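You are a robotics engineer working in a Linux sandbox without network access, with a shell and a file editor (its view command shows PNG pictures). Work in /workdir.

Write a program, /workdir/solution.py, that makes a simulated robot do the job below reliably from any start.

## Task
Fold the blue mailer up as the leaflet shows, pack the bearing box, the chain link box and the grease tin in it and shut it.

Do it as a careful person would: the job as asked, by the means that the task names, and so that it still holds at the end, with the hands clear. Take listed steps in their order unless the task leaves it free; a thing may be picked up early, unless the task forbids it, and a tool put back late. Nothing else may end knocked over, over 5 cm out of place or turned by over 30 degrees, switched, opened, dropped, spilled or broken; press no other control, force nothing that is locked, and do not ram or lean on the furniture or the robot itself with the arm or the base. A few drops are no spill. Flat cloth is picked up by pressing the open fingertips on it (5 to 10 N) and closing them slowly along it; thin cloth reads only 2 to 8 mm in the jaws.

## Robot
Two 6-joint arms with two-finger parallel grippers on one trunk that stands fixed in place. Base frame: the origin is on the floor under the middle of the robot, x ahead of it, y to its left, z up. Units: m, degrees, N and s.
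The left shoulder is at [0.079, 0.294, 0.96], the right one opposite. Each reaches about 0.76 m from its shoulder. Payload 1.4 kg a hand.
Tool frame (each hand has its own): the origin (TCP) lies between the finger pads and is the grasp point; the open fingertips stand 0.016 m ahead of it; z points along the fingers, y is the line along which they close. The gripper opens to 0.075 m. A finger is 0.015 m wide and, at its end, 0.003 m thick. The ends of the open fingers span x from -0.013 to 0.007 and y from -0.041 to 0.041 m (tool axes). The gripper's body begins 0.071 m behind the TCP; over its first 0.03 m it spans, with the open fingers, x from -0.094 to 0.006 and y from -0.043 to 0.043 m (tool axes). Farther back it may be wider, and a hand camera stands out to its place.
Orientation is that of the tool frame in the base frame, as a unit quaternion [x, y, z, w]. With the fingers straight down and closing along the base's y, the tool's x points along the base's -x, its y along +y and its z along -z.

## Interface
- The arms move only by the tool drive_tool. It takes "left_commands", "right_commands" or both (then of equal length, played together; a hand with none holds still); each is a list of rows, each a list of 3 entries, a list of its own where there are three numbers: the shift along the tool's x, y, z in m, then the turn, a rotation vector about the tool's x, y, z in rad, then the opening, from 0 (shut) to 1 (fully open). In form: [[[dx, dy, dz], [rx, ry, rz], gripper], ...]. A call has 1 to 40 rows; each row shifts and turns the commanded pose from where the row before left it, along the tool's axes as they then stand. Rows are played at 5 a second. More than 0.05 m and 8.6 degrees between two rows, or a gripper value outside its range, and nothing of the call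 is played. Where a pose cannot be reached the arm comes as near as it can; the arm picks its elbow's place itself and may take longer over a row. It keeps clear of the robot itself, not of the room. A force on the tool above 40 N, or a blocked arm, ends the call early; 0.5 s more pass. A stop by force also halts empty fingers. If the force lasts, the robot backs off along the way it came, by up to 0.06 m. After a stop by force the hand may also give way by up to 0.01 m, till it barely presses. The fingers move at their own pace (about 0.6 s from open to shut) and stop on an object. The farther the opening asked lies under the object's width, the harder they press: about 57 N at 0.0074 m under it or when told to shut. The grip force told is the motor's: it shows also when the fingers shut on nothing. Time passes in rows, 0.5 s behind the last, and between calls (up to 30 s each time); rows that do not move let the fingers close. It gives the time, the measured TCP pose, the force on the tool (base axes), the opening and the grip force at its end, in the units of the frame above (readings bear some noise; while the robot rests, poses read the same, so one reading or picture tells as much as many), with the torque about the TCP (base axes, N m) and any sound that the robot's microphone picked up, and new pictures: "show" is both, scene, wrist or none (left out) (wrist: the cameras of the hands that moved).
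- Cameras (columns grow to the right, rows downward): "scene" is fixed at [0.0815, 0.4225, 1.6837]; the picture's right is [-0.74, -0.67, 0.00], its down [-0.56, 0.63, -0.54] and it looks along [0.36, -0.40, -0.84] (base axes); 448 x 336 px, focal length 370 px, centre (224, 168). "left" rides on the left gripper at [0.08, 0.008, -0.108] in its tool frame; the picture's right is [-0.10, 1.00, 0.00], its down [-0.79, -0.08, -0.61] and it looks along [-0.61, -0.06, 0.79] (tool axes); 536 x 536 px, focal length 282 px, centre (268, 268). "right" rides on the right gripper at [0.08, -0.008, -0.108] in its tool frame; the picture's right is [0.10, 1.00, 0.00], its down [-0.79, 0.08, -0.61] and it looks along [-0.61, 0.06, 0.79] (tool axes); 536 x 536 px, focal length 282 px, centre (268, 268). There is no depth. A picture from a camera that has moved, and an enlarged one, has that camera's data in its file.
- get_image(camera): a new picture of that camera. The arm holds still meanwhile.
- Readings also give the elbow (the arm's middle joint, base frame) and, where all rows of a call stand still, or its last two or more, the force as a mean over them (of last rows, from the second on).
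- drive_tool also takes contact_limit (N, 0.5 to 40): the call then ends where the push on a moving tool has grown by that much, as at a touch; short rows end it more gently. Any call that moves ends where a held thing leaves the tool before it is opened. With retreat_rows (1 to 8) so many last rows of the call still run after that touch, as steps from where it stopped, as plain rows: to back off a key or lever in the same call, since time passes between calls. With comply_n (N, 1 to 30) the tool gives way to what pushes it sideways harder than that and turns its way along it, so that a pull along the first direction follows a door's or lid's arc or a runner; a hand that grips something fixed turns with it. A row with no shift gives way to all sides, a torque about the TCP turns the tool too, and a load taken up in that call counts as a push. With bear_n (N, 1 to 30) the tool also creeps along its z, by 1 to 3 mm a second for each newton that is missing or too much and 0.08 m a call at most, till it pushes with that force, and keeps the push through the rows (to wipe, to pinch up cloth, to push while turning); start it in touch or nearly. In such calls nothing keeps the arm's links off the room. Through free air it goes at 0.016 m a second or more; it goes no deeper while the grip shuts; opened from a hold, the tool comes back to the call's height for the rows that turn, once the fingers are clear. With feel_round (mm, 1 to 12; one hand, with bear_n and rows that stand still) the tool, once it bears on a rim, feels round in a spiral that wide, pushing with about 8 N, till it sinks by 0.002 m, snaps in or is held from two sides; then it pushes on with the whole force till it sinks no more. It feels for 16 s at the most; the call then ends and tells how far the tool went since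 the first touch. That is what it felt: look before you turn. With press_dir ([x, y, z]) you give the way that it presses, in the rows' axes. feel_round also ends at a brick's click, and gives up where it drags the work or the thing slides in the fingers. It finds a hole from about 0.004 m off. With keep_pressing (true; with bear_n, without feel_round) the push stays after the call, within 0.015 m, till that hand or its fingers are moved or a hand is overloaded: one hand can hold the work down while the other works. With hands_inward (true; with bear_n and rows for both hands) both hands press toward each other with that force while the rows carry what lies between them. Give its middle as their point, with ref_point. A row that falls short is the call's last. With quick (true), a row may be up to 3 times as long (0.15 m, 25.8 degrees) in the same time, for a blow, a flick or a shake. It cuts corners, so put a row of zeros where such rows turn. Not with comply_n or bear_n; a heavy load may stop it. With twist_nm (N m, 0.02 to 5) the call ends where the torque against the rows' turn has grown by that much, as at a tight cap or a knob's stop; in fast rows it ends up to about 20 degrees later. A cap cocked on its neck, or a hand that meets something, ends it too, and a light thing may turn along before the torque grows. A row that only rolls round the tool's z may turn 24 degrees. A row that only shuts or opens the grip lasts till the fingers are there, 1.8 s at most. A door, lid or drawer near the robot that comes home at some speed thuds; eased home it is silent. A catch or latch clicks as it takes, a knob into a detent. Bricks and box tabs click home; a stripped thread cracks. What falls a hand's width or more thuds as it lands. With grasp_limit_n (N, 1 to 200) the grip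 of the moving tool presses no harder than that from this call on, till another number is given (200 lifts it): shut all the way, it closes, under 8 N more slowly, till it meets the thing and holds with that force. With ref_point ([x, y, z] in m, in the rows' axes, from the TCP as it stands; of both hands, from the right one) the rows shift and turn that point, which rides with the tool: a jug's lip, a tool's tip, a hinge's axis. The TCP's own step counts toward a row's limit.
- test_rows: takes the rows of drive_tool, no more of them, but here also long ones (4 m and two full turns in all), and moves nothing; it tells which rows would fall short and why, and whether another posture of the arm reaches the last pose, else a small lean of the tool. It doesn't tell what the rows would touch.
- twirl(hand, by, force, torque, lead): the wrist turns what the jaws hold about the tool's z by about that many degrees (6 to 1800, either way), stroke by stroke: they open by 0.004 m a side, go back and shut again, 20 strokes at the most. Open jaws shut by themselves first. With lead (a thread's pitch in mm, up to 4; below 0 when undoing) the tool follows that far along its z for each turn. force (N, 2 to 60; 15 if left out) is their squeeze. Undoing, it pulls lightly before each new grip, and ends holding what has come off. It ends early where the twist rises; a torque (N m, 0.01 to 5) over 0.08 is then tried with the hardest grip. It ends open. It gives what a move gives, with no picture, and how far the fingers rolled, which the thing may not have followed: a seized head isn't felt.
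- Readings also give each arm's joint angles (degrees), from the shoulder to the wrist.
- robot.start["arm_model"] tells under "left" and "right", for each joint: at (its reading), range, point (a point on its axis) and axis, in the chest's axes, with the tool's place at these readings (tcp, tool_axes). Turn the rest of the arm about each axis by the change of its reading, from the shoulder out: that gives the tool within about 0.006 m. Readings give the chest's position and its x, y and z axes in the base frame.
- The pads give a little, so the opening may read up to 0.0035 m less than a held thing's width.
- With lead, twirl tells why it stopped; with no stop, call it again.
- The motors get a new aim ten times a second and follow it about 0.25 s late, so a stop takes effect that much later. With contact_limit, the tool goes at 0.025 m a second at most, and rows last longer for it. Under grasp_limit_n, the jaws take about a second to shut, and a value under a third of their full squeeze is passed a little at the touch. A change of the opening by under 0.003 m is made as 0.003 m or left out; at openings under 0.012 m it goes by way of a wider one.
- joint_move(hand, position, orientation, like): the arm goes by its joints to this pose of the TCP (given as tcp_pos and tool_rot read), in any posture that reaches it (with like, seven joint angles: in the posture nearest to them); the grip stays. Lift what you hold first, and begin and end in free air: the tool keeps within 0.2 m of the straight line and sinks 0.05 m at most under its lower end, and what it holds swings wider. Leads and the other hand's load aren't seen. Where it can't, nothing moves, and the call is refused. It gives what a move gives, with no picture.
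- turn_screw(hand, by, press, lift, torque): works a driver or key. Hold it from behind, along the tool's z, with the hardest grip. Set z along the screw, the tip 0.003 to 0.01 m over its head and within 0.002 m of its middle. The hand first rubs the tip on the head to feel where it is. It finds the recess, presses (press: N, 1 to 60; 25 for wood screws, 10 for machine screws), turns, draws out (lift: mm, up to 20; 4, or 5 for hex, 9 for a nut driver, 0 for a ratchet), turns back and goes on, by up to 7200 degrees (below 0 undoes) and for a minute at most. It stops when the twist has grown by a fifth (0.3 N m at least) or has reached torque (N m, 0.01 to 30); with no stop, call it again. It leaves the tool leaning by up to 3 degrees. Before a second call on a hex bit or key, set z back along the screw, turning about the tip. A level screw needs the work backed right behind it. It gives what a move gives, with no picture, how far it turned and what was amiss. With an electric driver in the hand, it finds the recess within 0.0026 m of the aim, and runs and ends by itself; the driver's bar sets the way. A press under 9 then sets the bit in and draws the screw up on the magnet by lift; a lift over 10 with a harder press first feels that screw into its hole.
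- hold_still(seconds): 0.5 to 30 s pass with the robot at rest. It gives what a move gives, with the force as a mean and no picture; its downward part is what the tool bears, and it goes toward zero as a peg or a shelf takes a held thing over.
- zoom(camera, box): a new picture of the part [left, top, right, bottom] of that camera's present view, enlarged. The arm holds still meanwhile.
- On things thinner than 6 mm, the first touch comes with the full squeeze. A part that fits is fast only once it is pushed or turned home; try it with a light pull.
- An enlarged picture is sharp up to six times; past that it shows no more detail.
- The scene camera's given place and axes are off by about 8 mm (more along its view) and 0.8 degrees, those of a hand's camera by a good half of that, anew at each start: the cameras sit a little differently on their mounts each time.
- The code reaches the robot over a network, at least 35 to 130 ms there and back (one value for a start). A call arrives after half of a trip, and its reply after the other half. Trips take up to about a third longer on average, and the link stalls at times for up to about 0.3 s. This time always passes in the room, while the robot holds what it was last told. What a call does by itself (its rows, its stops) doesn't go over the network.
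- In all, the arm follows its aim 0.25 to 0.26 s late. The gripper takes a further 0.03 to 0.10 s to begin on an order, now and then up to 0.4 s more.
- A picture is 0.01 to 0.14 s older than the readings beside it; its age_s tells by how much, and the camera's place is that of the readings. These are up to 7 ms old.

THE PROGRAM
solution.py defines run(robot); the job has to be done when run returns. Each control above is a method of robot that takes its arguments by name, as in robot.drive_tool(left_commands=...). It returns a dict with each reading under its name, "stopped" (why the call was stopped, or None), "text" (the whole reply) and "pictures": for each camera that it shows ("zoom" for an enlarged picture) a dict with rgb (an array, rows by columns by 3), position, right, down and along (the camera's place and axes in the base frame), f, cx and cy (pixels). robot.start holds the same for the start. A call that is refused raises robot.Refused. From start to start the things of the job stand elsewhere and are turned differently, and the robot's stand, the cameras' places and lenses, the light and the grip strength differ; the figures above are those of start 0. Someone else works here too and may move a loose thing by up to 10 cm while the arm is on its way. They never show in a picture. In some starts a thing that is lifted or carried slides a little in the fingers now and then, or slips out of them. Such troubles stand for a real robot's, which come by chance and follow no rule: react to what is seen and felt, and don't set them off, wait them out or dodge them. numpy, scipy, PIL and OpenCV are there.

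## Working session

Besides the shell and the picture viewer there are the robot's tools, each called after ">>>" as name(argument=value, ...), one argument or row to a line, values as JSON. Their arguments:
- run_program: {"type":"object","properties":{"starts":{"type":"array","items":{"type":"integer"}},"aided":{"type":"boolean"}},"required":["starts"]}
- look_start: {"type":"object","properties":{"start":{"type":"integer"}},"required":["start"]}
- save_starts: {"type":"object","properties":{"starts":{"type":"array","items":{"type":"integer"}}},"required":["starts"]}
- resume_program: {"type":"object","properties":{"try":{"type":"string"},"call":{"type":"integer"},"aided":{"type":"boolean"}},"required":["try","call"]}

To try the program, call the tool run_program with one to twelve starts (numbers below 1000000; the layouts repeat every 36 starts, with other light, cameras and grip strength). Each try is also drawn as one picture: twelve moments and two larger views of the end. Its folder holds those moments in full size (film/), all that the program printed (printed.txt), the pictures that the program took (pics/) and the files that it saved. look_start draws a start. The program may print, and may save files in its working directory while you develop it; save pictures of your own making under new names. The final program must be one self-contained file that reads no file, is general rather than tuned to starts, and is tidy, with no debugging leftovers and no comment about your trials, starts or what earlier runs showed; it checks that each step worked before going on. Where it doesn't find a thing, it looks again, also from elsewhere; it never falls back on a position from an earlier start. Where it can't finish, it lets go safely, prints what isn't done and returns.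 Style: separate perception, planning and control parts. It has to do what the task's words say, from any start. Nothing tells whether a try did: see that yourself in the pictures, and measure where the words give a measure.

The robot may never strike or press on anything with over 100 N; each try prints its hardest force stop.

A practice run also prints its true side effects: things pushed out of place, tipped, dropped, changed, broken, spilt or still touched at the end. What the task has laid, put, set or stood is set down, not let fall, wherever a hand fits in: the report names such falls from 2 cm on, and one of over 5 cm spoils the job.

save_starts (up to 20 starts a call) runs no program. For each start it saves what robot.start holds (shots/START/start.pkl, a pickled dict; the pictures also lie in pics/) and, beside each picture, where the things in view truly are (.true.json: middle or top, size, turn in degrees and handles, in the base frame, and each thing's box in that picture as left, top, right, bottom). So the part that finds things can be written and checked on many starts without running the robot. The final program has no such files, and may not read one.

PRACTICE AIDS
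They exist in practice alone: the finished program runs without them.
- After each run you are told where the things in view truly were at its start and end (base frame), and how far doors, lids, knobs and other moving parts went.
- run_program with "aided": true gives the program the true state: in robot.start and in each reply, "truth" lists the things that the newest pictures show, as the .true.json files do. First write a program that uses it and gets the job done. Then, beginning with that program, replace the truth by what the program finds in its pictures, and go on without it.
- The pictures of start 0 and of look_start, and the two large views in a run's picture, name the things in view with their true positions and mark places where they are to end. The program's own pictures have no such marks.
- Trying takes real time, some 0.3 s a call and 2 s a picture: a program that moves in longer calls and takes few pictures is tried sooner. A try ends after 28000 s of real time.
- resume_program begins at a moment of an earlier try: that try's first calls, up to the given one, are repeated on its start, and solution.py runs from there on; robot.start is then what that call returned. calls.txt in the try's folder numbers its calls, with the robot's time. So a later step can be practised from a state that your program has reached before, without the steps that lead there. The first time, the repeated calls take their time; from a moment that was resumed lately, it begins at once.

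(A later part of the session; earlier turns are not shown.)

View /workdir/tmp/m.png

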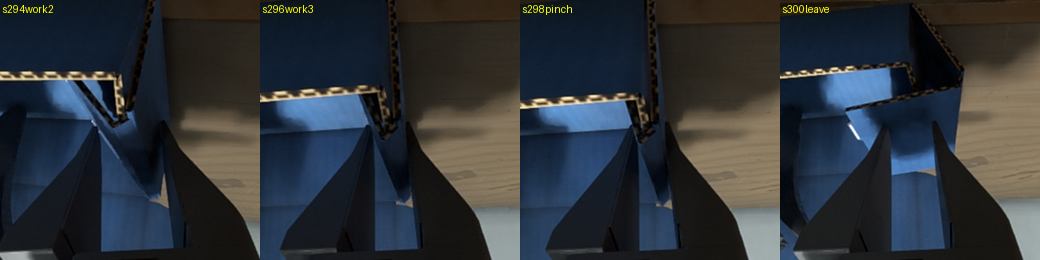

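```bash
cd /workdir; ls; ls dev tmp; wc -l dev/[a-x]_*.py
```

```text
__pycache__
dev
pics
runs
shots
solution.py
start0
tmp
dev:
a_base.py
b_model.py
c_arm.py
d_see.py
e1.py
e10.py
e11.py
e12.py
e13.py
e14.py
e15.py
e16.py
e17.py
e18.py
e19.py
e2.py
e20.py
e21.py
e22.py
e23.py
e3.py
e4.py
e5.py
e6.py
e7.py
e8.py
e9.py
e_plan.py
e_strokes.py
f_ctl.py
fit0.py
g_job.py
kin.py
lib.sh
lib0.py
lib1.py
mk.sh
model.py
mont.py
show.sh
x_dev.py
y_cal.py
y_prim.py

tmp:
a.png
cal.py
cal2.py
carry.py
d.sh
dry.py
ext.py
fing.py
geo.py
h.py
kp.py
lib.py
m.png
reach.py
rect.png
rect.py
sc0.png
sc1.png
scan.py
see.py
t.py
t2.py
tab.py
tips.py
top.png
top.py
tv.py
  110 dev/a_base.py
  183 dev/b_model.py
  145 dev/c_arm.py
  381 dev/d_see.py
  208 dev/e_plan.py
  396 dev/e_strokes.py
  173 dev/f_ctl.py
  235 dev/g_job.py
   66 dev/x_dev.py
 1897 total
```

```bash
cd /workdir; cat dev/a_base.py dev/b_model.py
```

```text
"""Fold the blue roll-end mailer, pack the three spares into it and shut it."""
from copy import copy
from functools import partial
from itertools import product

import cv2
import numpy as np
from scipy.ndimage import map_coordinates
from scipy.spatial import ConvexHull, cKDTree
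from scipy.spatial.transform import Rotation

HANDS = ("left", "right")
MM = 1e-3
EX, EY, EZ = np.eye(3)
FULL_GAP = 0.075
BENCH = 0.74


def other(hand):
    return HANDS[1 - HANDS.index(hand)]


class JobFailed(Exception):
    """A step could not be done."""


# =============================================================================
# Geometry
# =============================================================================

def unit(v):
    v = np.asarray(v, float)
    return v / np.linalg.norm(v)


def skew(v):
    return np.array([[0, -v[2], v[1]], [v[2], 0, -v[0]], [-v[1], v[0], 0.0]])


def exp_rot(v):
    angle = np.linalg.norm(v)
    if angle < 1e-12:
        return np.eye(3)
    k = skew(np.asarray(v) / angle)
    return np.eye(3) + np.sin(angle) * k + (1 - np.cos(angle)) * k @ k


def log_rot(m):
    v = np.array([m[2, 1] - m[1, 2], m[0, 2] - m[2, 0], m[1, 0] - m[0, 1]]) / 2
    sine, cosine = np.linalg.norm(v), (np.trace(m) - 1) / 2
    if cosine < -0.9:
        return Rotation.from_matrix(m).as_rotvec()
    return v if sine < 1e-12 else v * np.arctan2(sine, cosine) / sine


def turn(axis, degrees):
    return exp_rot(unit(axis) * np.radians(degrees))


def tool_axes(z, x):
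    """Tool orientation with the fingers along z and the camera side toward x."""
    z = unit(z)
    x = unit(np.asarray(x, float) - z * np.dot(x, z))
    return np.column_stack([x, np.cross(z, x), z])


def wrap(degrees, period=360.0):
    return (degrees + period / 2) % period - period / 2


def heading(v):
    return np.degrees(np.arctan2(v[1], v[0]))


class Pose:
    """A rigid transform: position p and orientation R."""

    def __init__(self, p=(0, 0, 0), R=None):
        self.p = np.array(p, float)
        self.R = np.eye(3) if R is None else np.array(R, float)

    def __matmul__(self, other):
        if isinstance(other, Pose):
            return Pose(self.p + self.R @ other.p, self.R @ other.R)
        return np.asarray(other, float) @ self.R.T + self.p

    def inverse(self):
        return Pose(-self.R.T @ self.p, self.R.T)

    def shifted(self, d):
        return Pose(self.p + d, self.R)

    def toward(self, other, share):
        return Pose(self.p + share * (other.p - self.p),
                    self.R @ exp_rot(share * log_rot(self.R.T @ other.R)))

    def gap(self, other):
        """Distance in m and angle in degrees to another pose."""
        return (np.linalg.norm(other.p - self.p),
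                np.degrees(np.linalg.norm(log_rot(self.R.T @ other.R))))


def about(point, axis, degrees):
    R = turn(axis, degrees)
    return Pose(point - R @ np.asarray(point, float), R)


DOWN = tool_axes(-EZ, -EX)


# =============================================================================
# The mailer: its own frame has the origin on the middle of the floor's upper
# face, x toward the lid, y to the left and z up.
# =============================================================================

CARD = 0.003
HALF_DEPTH, HALF_WIDTH, WALL = 0.0564, 0.0933, 0.0628


def in_outline(outline, point):
    return cv2.pointPolygonTest((outline[:, :2] / MM).astype("f4"),
                                (float(point[0] / MM), float(point[1] / MM)), False) >= 0


def outline_samples(outline, spacing):
    """Points along an outline and the outward normals there."""
    for a, b in zip(outline, np.roll(outline, -1, 0)):
        length = np.linalg.norm(b - a)
        if length < 0.006:
            continue
        along = (b - a) / length
        normal = np.cross(along, EZ)
        if in_outline(outline, (a + b) / 2 + normal * 0.5 * MM):
            normal = -normal
        for s in np.linspace(0.002, length - 0.002, max(2, int(length / spacing))):
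            yield a + along * s, normal


class Panel:
    """A flat piece of the blank, hinged to its parent; a positive angle folds it up."""

    def __init__(self, parent, hinge, axis, outline):
        self.parent = parent
        self.hinge = np.r_[np.array(hinge) * MM, -CARD / 2]
        self.axis = np.r_[axis, 0.0]
        self.outline = np.c_[np.array(outline, float) * MM, np.zeros(len(outline))]
        hull = ConvexHull(self.outline[:, :2])
        self.side_middles = np.c_[hull.points[hull.simplices].mean(1), np.zeros(len(hull.simplices))]
        hull = hull.equations
        self.normals = np.vstack([EZ, -EZ, np.c_[hull[:, :2], np.zeros(len(hull))]])
        self.offsets = np.r_[0, CARD, -hull[:, 2]]
        low, high = self.outline.min(0), self.outline.max(0)
        grid = np.mgrid[low[0]:high[0]:0.006, low[1]:high[1]:0.006].reshape(2, -1).T
        self.cloud = np.array([np.r_[p, 0] for p in grid if self.covers(p)]
                              + [p for p, _ in outline_samples(self.outline, 0.005)]) - EZ * CARD / 2

    def covers(self, point):
        return in_outline(self.outline, point)


def _mirrored(points):
    return [(x, -y) for x, y in points]


def _both_sides(half):
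    return half + _mirrored(half)[::-1]


def _blank():
    panels = {
        "floor": Panel(None, (0, 0), (1, 0), _both_sides([(-56.4, 93.3), (56.4, 93.3)])),
        "front": Panel("floor", (-56.4, 0), (0, 1), _both_sides(
            [(-108.6, 3), (-111, 8.5), (-119, 11.4), (-119, 90), (-56.4, 90)])),
        "back": Panel("floor", (56.4, 0), (0, -1), _both_sides([(56.4, 90), (119.3, 90)])),
        "lid": Panel("back", (119.3, 0), (0, -1), _both_sides([(119.3, 82.3), (228.6, 82.3)])),
        "tuck": Panel("lid", (228.6, 0), (0, -1), _both_sides(
            [(228.6, 77.3), (265, 77.3), (273, 75.6), (280, 71), (284.4, 64), (286, 56)])),
    }
    ear = [(59.5, 89.9), (59.5, 138.3), (64, 142.4), (101, 142.4), (115.2, 117), (117, 89.9)]
    sides = [
        ("ear_back", "back", (88, 89.9), ear),
        ("ear_front", "front", (-88, 89.9), [(-x, y) for x, y in ear]),
        ("outer", "floor", (0, 93.3), [(-56.4, 93.3), (-57.8, 98), (-57.8, 156.3),
                                       (57.8, 156.3), (57.8, 98), (56.4, 93.3)]),
        ("top", "outer", (0, 156.3), [(-53.7, 156.3), (-53.7, 163), (53.7, 163), (53.7, 156.3)]),
        ("inner", "top", (0, 163), [(-53.7, 163), (-50.5, 223.8), (50.5, 223.8), (53.7, 163)]),
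        ("wing", "lid", (174, 81.6), [(122, 81.6), (123, 89), (127, 99.3), (136, 112.7),
                                      (149.7, 124.5), (168.5, 135.9), (203.4, 135.9), (222, 81.6)]),
    ]
    for side in (1, -1):
        for name, parent, (x, y), outline in sides:
            panels[sided(name, side)] = Panel(
                parent if parent in panels else sided(parent, side), (x, side * y), (side, 0),
                outline if side > 0 else _mirrored(outline))
    return panels


def sided(name, side):
    return name + ("_left" if side > 0 else "_right")


PANELS = _blank()
SLOTS = [np.array([(sx * x, sy * y, 0) for x, y in ((18, 84.6), (41.6, 84.6), (41.6, 89), (18, 89))]) * MM
         for sx in (1, -1) for sy in (1, -1)]


def crease_of(name):
    """The narrow top of a side wall bends as much as the inner wall does, so they share one angle."""
    return name.replace("top", "inner")


CREASES = [name for name in PANELS if name != "floor" and crease_of(name) == name]


def lineage(name):
    """The creases between the panel and the floor."""
    return [] if name == "floor" else [crease_of(name)] + lineage(PANELS[name].parent)


def carried_by(crease):
    """The panels that move when this crease bends."""
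    return [name for name in PANELS if crease in lineage(name)]


def _joined(name, point, normal):
    """Whether the panel goes on into another one at this point of its outline."""
    return any(panel.covers(point + normal * 0.0015) for other, panel in PANELS.items()
               if panel.parent == name or other == PANELS[name].parent)


def _edges(name):
    """Points on the panel's cut edges and on the outside of its creases, and the edges' directions there."""
    samples = [(p - EZ * depth, np.cross(n, EZ)) for p, n in outline_samples(PANELS[name].outline, 0.005)
               for depth in ((CARD,) if _joined(name, p, n) else (0, CARD))
               if not (abs(p[1]) > 0.22 and 0.016 < abs(p[0]) < 0.044)
               and not (name == "front" and abs(p[1]) < 0.013 and p[0] < -0.1)]
    return np.array([p for p, _ in samples]), np.array([along for _, along in samples])


EDGES = {name: _edges(name) for name in PANELS}
BLUE_FACES = {name: np.array([True, True] + [_joined(name, *side) for side in zip(panel.side_middles, panel.normals[2:])])
              for name, panel in PANELS.items()}


class Mailer:
    """Where the mailer stands, and how far each crease is bent, in degrees."""

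    def __init__(self, pose, angles=None):
        self.pose, self.angles = pose, {name: (angles or {}).get(name, 0.0) for name in CREASES}
        self.panels = {"floor": pose}
        for name, panel in list(PANELS.items())[1:]:
            self.panels[name] = self.panels[panel.parent] @ about(panel.hinge, panel.axis, self.angles[crease_of(name)])

    def bent(self, angles):
        return Mailer(self.pose, self.angles | angles)

    def placed(self, pose):
        return Mailer(pose, self.angles)

    def crease(self, name):
        """A point on the panel's hinge and the hinge's axis, in the base frame."""
        return self.panels[name] @ PANELS[name].hinge, self.panels[name].R @ PANELS[name].axis

    def cloud(self, without=()):
        return np.vstack([self.panels[name] @ panel.cloud for name, panel in PANELS.items() if name not in without])

    def cast(self, origin, rays):
        """How far along each ray the card lies, and whether it shows a blue face there."""
        depth, blue = np.full(len(rays), np.inf), np.zeros(len(rays), bool)
        for name, panel in PANELS.items():
            pose = self.panels[name]
            closing = rays @ pose.R @ panel.normals.T + 1e-12
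            crossing = (panel.offsets - panel.normals @ (pose.inverse() @ origin)) / closing
            entry = np.where(closing < 0, crossing, -np.inf)
            near = entry.max(1)
            hit = (near > 0) & (near < np.minimum(depth, np.where(closing > 0, crossing, np.inf).min(1)))
            depth[hit], blue[hit] = near[hit], BLUE_FACES[name][entry[hit].argmax(1)]
        return depth, blue


def _flat_rim():
    rim = [(p, -n) for slot in SLOTS for p, n in outline_samples(slot, 0.005)]
    for panel in PANELS.values():
        for p, n in outline_samples(panel.outline, 0.005):
            at_tab = abs(p[1]) > 0.22 and 0.016 < abs(p[0]) < 0.044
            if not at_tab and not any(q.covers(p + n * 0.004) for q in PANELS.values()):
                rim.append((p, n))
    return np.array([p for p, _ in rim]), np.array([n for _, n in rim])


FLAT_RIM = _flat_rim()
```

```bash
cd /workdir; cat dev/c_arm.py dev/e_plan.py
```

```text
# =============================================================================
# Arm model: nominal kinematics, and the errors that are measured anew each time
# =============================================================================

MOVING_JOINTS = [0, 1, 3, 4, 5, 6]


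def joint_reading(reply, hand):
    return np.radians(np.array(reply[hand + "_joint angles"])[MOVING_JOINTS])


def pose_reading(reply, hand):
    return Pose(reply[hand + "_tcp_pos"], Rotation.from_quat(reply[hand + "_tool_rot"]).as_matrix())


def picture_pose(picture):
    axes = np.column_stack([picture["right"], picture["down"], picture["along"]])
    return Pose(picture["position"], Rotation.from_matrix(axes).as_matrix())


class Chain:
    """The arm as its motors see it."""

    LINK_MASS = np.array([1.2, 1.0, 0.45, 0.4, 0.6])
    STIFFNESS = np.array([80.0, 80.0, 80.0, 10.0, 10.0, 10.0])

    def __init__(self, start, hand):
        model, chest = start["arm_model"][hand], np.array(start["chest position"])
        self.home = np.radians(np.array(model["at"])[MOVING_JOINTS])
        self.limits = np.radians(np.array(model["range"])[MOVING_JOINTS])
        self.limits[2, 0] = np.radians(20)
        self.points = np.array(model["point"])[MOVING_JOINTS] + chest
        self.axes = np.array([unit(a) for a in np.array(model["axis"])[MOVING_JOINTS]])
        self.tool = Pose(np.array(model["tcp"]) + chest,
                         Rotation.from_matrix(np.array(model["tool_axes"]).T).as_matrix())
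        self._k = np.array([skew(a) for a in self.axes])
        self._kk = self._k @ self._k

    def forward(self, q):
        """The tool's pose, and each joint's point and axis."""
        d = (q - self.home)[:, None, None]
        turns = np.eye(3) + np.sin(d) * self._k + (1 - np.cos(d)) * self._kk
        R, t = np.eye(3), np.zeros(3)
        points, axes = np.empty((6, 3)), np.empty((6, 3))
        for i in range(6):
            points[i], axes[i] = R @ self.points[i] + t, R @ self.axes[i]
            R = R @ turns[i]
            t = points[i] - R @ self.points[i]
        return Pose(R @ self.tool.p + t, R @ self.tool.R), points, axes

    def jacobian(self, q, at=None):
        pose, points, axes = self.forward(q)
        return pose, np.vstack([np.cross(axes, (pose.p if at is None else at) - points).T, axes.T])

    def weight_torque(self, q):
        """Roughly what the arm's own weight puts on each joint, in N m."""
        pose, points, axes = self.forward(q)
        centres = np.vstack([(points[1:4] + points[2:5]) / 2, points[5], pose @ [-0.04, 0, -0.1]])
        mass = np.cumsum(self.LINK_MASS[::-1])[::-1]
        moment = np.cumsum((centres * self.LINK_MASS[:, None])[::-1], 0)[::-1]
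        arm = moment - mass[:, None] * points[1:]
        return np.r_[0, 9.81 * (arm[:, 0] * axes[1:, 1] - arm[:, 1] * axes[1:, 0])]

    def lead(self, q, force):
        """How far the command must lie beyond q for the tool to exert this force, as far as is safe."""
        if not force.any():
            return np.zeros(6)
        lead = self.jacobian(q)[1][:3].T @ force / self.STIFFNESS
        return lead / max(1.0, np.abs(lead).max() / np.radians(9))

    def inverse(self, goal, seed, margin=0.0, steps=40):
        """Joint angles for a pose, and what is left of the error in m."""
        low, high = self.limits[:, 0] + margin, self.limits[:, 1] - margin
        q = np.clip(seed, low, high)
        for _ in range(steps):
            pose, jac = self.jacobian(q)
            error = np.r_[goal.p - pose.p, 0.2 * log_rot(goal.R @ pose.R.T)]
            if error @ error < 1e-10:
                break
            jac[3:] *= 0.2
            step = jac.T @ np.linalg.solve(jac @ jac.T + 5e-5 * np.eye(6), error)
            before, q = q, np.clip(q + step * min(1.0, 0.5 / np.abs(step).max()), low, high)
            if np.abs(q - before).max() < 2e-5:
                break
        return q, np.linalg.norm(error)


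class ArmModel:
    """Where the tool and its camera truly are, given the motors' readings.

    The errors are, six numbers each: joint offsets, the arm's footing, the camera's
    mount, the joints' sag under weight, and their play."""

    PRIOR = np.r_[np.zeros(18), np.radians([0, 0.04, 0.1, 1.0, 1.5, 1.3]),
                  np.radians([0.17, 0.1, 0.07, 0.13, 0.17, 0.3])]
    SPREAD = np.r_[np.radians([0.5, 0.6, 0.7, 2.5, 2.0, 1.5]),
                   np.radians([0.4, 0.8, 0.4]), [0.012, 0.012, 0.008],
                   np.radians([0.45, 0.45, 0.45]), [0.005, 0.005, 0.005],
                   np.radians([1e-3, 0.04, 0.08, 0.3, 0.5, 0.6]),
                   np.radians([0.04, 0.04, 0.04, 0.05, 0.06, 0.08])]

    def __init__(self, start, hand):
        self.chain = Chain(start, hand)
        self.mount = pose_reading(start, hand).inverse() @ picture_pose(start["pictures"][hand])
        self.errors = self.PRIOR.copy()

    def _footing(self):
        R, base = exp_rot(self.errors[6:9]), self.chain.points[0]
        return Pose(base - R @ base + self.errors[9:12], R)

    def _bend(self, q, way):
        return self.errors[:6] + self.errors[18:24] * self.chain.weight_torque(q) - self.errors[24:] * way

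    def give(self, q, force):
        """How far the joints give, unseen by the motors, when the tool exerts this force."""
        return -self.errors[18:24] * (self.chain.jacobian(q)[1][:3].T @ force)

    def true_mount(self):
        return Pose(self.mount.p + self.errors[15:18], exp_rot(self.errors[12:15]) @ self.mount.R)

    def tool(self, q, way=0.0):
        """way: for each joint, the sign of its last motion."""
        return self._footing() @ self.chain.forward(q + self._bend(q, way))[0]

    def camera(self, q, way=0.0):
        return self.tool(q, way) @ self.true_mount()

    def camera_jacobian(self, q, way):
        """The camera's shift and turn in the base frame for a change of each error."""
        tool, camera = self.tool(q, way), self.camera(q, way)
        joints = self.chain.jacobian(q + self._bend(q, way), at=self._footing().inverse() @ camera.p)[1]
        zero, eye = np.zeros((3, 3)), np.eye(3)
        footing = np.block([[-skew(camera.p - self.chain.points[0]), eye], [eye, zero]])
        mount = np.block([[zero, tool.R], [tool.R, zero]])
        return np.hstack([joints, footing, mount, joints * self.chain.weight_torque(q), -joints * way])

    def solve(self, goal, seed, way=0.0, margin=np.radians(3)):
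        """The readings at which the tool truly has this pose, and the miss in m."""
        goal = self._footing().inverse() @ goal
        bent, miss = self.chain.inverse(goal, seed + self._bend(seed, way), steps=30, margin=-0.1)
        q = bent - self._bend(bent - self.errors[:6], way)
        over = np.maximum(self.chain.limits[:, 0] + margin - q, q - self.chain.limits[:, 1] + margin)
        return q, miss + 0.2 * max(0.0, over.max())


# =============================================================================
# Planning: free space
# =============================================================================

class Step:
    """A true tool pose to pass, with the gap of the fingers (m), the force to exert (N)
    and the bends that the mailer should then have."""

    def __init__(self, pose, gap=None, force=(0, 0, 0), speed=None, bends=None):
        self.pose, self.gap, self.force = pose, gap, np.array(force, float)
        self.speed, self.bends, self.fits = speed, bends, True

    def moved(self, motion):
        return Step(motion @ self.pose, self.gap, motion.R @ self.force, self.speed, self.bends)


def _hand_spheres():
    """Spheres that fill the shut hand (x, y, z, radius), and how each moves with the gap."""
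    spheres = []
    for height, thick, width in ((2, 3, 12), (8, 4, 18), (15, 5, 24), (24, 6.5, 32),
                                 (35, 10, 42), (49, 14, 56), (66, 21, 84)):
        for x in np.linspace(6 - thick / 2, 6 - width + thick / 2, int(np.ceil(width / max(thick, 7)))):
            spheres += [(x, side * thick / 2, 16 - height, thick / 2, side / 2) for side in (1, -1)]
    spheres += [(x, y, -88, 19, 0) for x in (-77, -44, -11) for y in (-28, 0, 28)]
    spheres += [(-44, 0, -122, 34, 0), (-44, 0, -160, 34, 0),
                (88, 0, -116, 20, 0), (55, 0, -128, 10, 0), (20, 0, -138, 12, 0)]
    spheres = np.array(spheres, float)
    return spheres[:, :4] * MM, spheres[:, 4]


HAND_SPHERES, HAND_SLIDE = _hand_spheres()
FINGER_END = np.count_nonzero(HAND_SPHERES[:, 2] > -0.012)


def arm_spheres(model, q, gap):
    """Spheres round the hand and the arm, from the fingertips to the elbow."""
    hand = model.tool(q) @ (HAND_SPHERES[:, :3] + np.outer(HAND_SLIDE * gap, EY))
    _, shoulder, elbow, wrist, knuckle, _ = model.chain.forward(q)[1]
    links = [np.r_[knuckle, 0.052], np.r_[(knuckle + wrist) / 2, 0.05], np.r_[(shoulder + elbow) / 2, 0.045]]
    links += [np.r_[wrist + (elbow - wrist) * k, 0.054] for k in (0, 0.25, 0.5, 0.75, 1)]
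    return np.vstack([np.c_[hand, HAND_SPHERES[:, 3]], links])


def room_clearance(spheres):
    """Each sphere's distance from the bench, the walls, the robot's own shelf, and the
    part of the bench on the right that is left to the tray and the leaflet."""
    x, y, z, radius = spheres.T

    def outside(*excess):
        return np.linalg.norm(np.maximum(excess, 0), axis=0)

    shelf = outside(x - 0.16, z - 0.92)
    shelf[-6] = np.inf
    tray = outside(y, z - BENCH - 0.025)
    leaflet = outside(y - 0.07, 0.85 * (0.49 - x) + 0.52 * (z - BENCH), z - 1.02)
    return np.min([z - BENCH, 0.72 - x, 0.64 - y, y + 0.58, shelf, tray, leaflet], 0) - radius


def sphere_distances(ours, theirs):
    if len(theirs) == 0:
        return np.full(len(ours), np.inf)
    between = np.linalg.norm(ours[:, None, :3] - theirs[:, :3], axis=2)
    return (between - theirs[:, 3]).min(1) - ours[:, 3]


class Space:
    """What an arm has to keep clear of: the room, card, and the other arm's spheres."""

    ARM_MARGIN = 0.018

    def __init__(self, cloud, other=np.zeros((0, 4))):
        self.tree, self.other = cKDTree(cloud), other

    def clearance(self, spheres, touching=False):
        """The least distance to anything; when touching, the fingers' ends may meet card and bench."""
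        card = self.tree.query(spheres[:, :3], distance_upper_bound=0.1)[0] - CARD / 2 - spheres[:, 3]
        room = room_clearance(spheres)
        if touching:
            card[:FINGER_END] = np.inf
            room[:FINGER_END] = 3 * room[:FINGER_END] + 0.012
        return min(card.min(), room.min(), self.arm_clearance(spheres))

    def arm_clearance(self, spheres):
        return sphere_distances(spheres, self.other).min() - self.ARM_MARGIN


def find_posture(model, pose, near=None):
    """Joint angles for a true tool pose, or None."""
    bearing = np.radians(heading(pose.p - model.chain.points[0])) * np.sign(model.chain.axes[0, 2])
    seeds = [np.r_[bearing, np.radians([35, 90, 55, 90, roll])] for roll in (-60, 60)]
    for seed in seeds if near is None else [near]:
        q, miss = model.solve(pose, seed)
        if miss < 5e-4:
            return q
    return None


def joint_margin(model, q):
    """Degrees to the nearest joint limit."""
    return np.degrees(min((q - model.chain.limits[:, 0]).min(), (model.chain.limits[:, 1] - q).min()))


def find_route(model, start, goal, gap, space, margin=0.015):
    """Postures that lead from start to goal through free space."""
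    def room_at(q):
        return space.clearance(arm_spheres(model, q, gap))

    leeway = [(q, min(margin, room_at(q) - 0.002)) for q in (start, goal)]

    def free(a, b):
        for k in np.linspace(0, 1, int(np.degrees(np.abs(b - a).max()) / 2) + 2)[1:]:
            q = a + (b - a) * k
            needed = min(least + 0.02 * np.abs(q - end).max() for end, least in leeway)
            if room_at(q) < min(margin, needed):
                return False
        return True

    def ways_out(q):
        pose, out = model.tool(q), [q]
        for shift in (-0.05 * pose.R[:, 2], 0.06 * EZ, -0.1 * pose.R[:, 2], 0.12 * EZ):
            backed = find_posture(model, pose.shifted(shift), q)
            if backed is not None and free(q, backed):
                out.append(backed)
        return out

    if free(start, goal):
        return [goal]
    exits, entries = ways_out(start), ways_out(goal)
    pairs = [(a, b) for a in exits for b in entries]
    for a, b in sorted(pairs, key=lambda ab: np.abs(ab[0] - start).sum() + np.abs(ab[1] - goal).sum()):
        if free(a, b):
            return [a, b, goal]
    chance = np.random.default_rng(0)
    low, high = model.chain.limits.T
    for attempt in range(300):
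        a, b = pairs[chance.integers(len(pairs))]
        via = a + (b - a) * chance.uniform(0, 1, 6) + chance.normal(0, 0.1 + attempt / 500, 6)
        via = np.clip(via - [0, chance.uniform(0, 0.6), 0, 0, 0, 0], low + 0.1, high - 0.1)
        if room_at(via) > margin and free(a, via) and free(via, b):
            return [a, via, b, goal]
    raise JobFailed("there is no free way for the arm")


class Stroke:
    """Steps for one hand, in named parts, checked for reach and room; it may touch the handled panels."""

    def __init__(self, handled=(), **parts):
        self.handled, self.parts = handled, parts
        self.postures, self.spheres, self.merit = [], [], -np.inf

    def steps(self):
        return [step for part in self.parts.values() for step in part]

    def rate(self, model, space_at, to_beat=-np.inf):
        """The merit is the least of all margins, in mm of room or degrees of joint range."""
        q, gap, bends, merit = None, 0.0, {}, np.inf
        for step in self.steps():
            q = find_posture(model, step.pose, q) if step.fits else None
            if q is None:
                return
            gap, bends = gap if step.gap is None else step.gap, step.bends or bends
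            spheres = arm_spheres(model, q, gap)
            space = space_at(bends, self.handled)
            room = space.clearance(spheres, touching=True)
            self.postures.append(q)
            self.spheres.append(spheres)
            if step.force.any():
                self.spheres.append(arm_spheres(model, q + model.chain.lead(q, step.force), gap))
                room = min(room, space.arm_clearance(self.spheres[-1]))
            merit = min(merit, room / MM + 6, joint_margin(model, q), (np.degrees(q[2]) - 22) / 1.5)
            if merit <= to_beat:
                return
        self.merit = merit

    def swept(self):
        """Spheres round all the room that the arm takes on its way."""
        spheres = np.vstack(self.spheres)
        return spheres[np.unique(np.round(spheres / 0.004), axis=0, return_index=True)[1]]


def spaces(mailer, others=np.zeros((0, 4))):
    """Gives the Space for any bends of this mailer."""
    known = {}

    def space_at(bends, handled):
        key = tuple(bends.items()), handled
        if key not in known:
            known[key] = Space(mailer.bent(bends).cloud(handled), others)
        return known[key]
    return space_at


def choose_stroke(model, mailer, designs, space_at, enough=12.0):
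    """Of these ways to do a thing, the first with enough margin, or else the one with the most.

    A design makes a stroke for a mailer; the stroke returned keeps its design. None if none works."""
    best = None
    for design in designs:
        stroke = design(mailer)
        stroke.design = design
        stroke.rate(model, space_at, best.merit if best else 0.0)
        if stroke.merit > (best.merit if best else 0.0):
            best = stroke
            if best.merit >= enough:
                break
    return best
```

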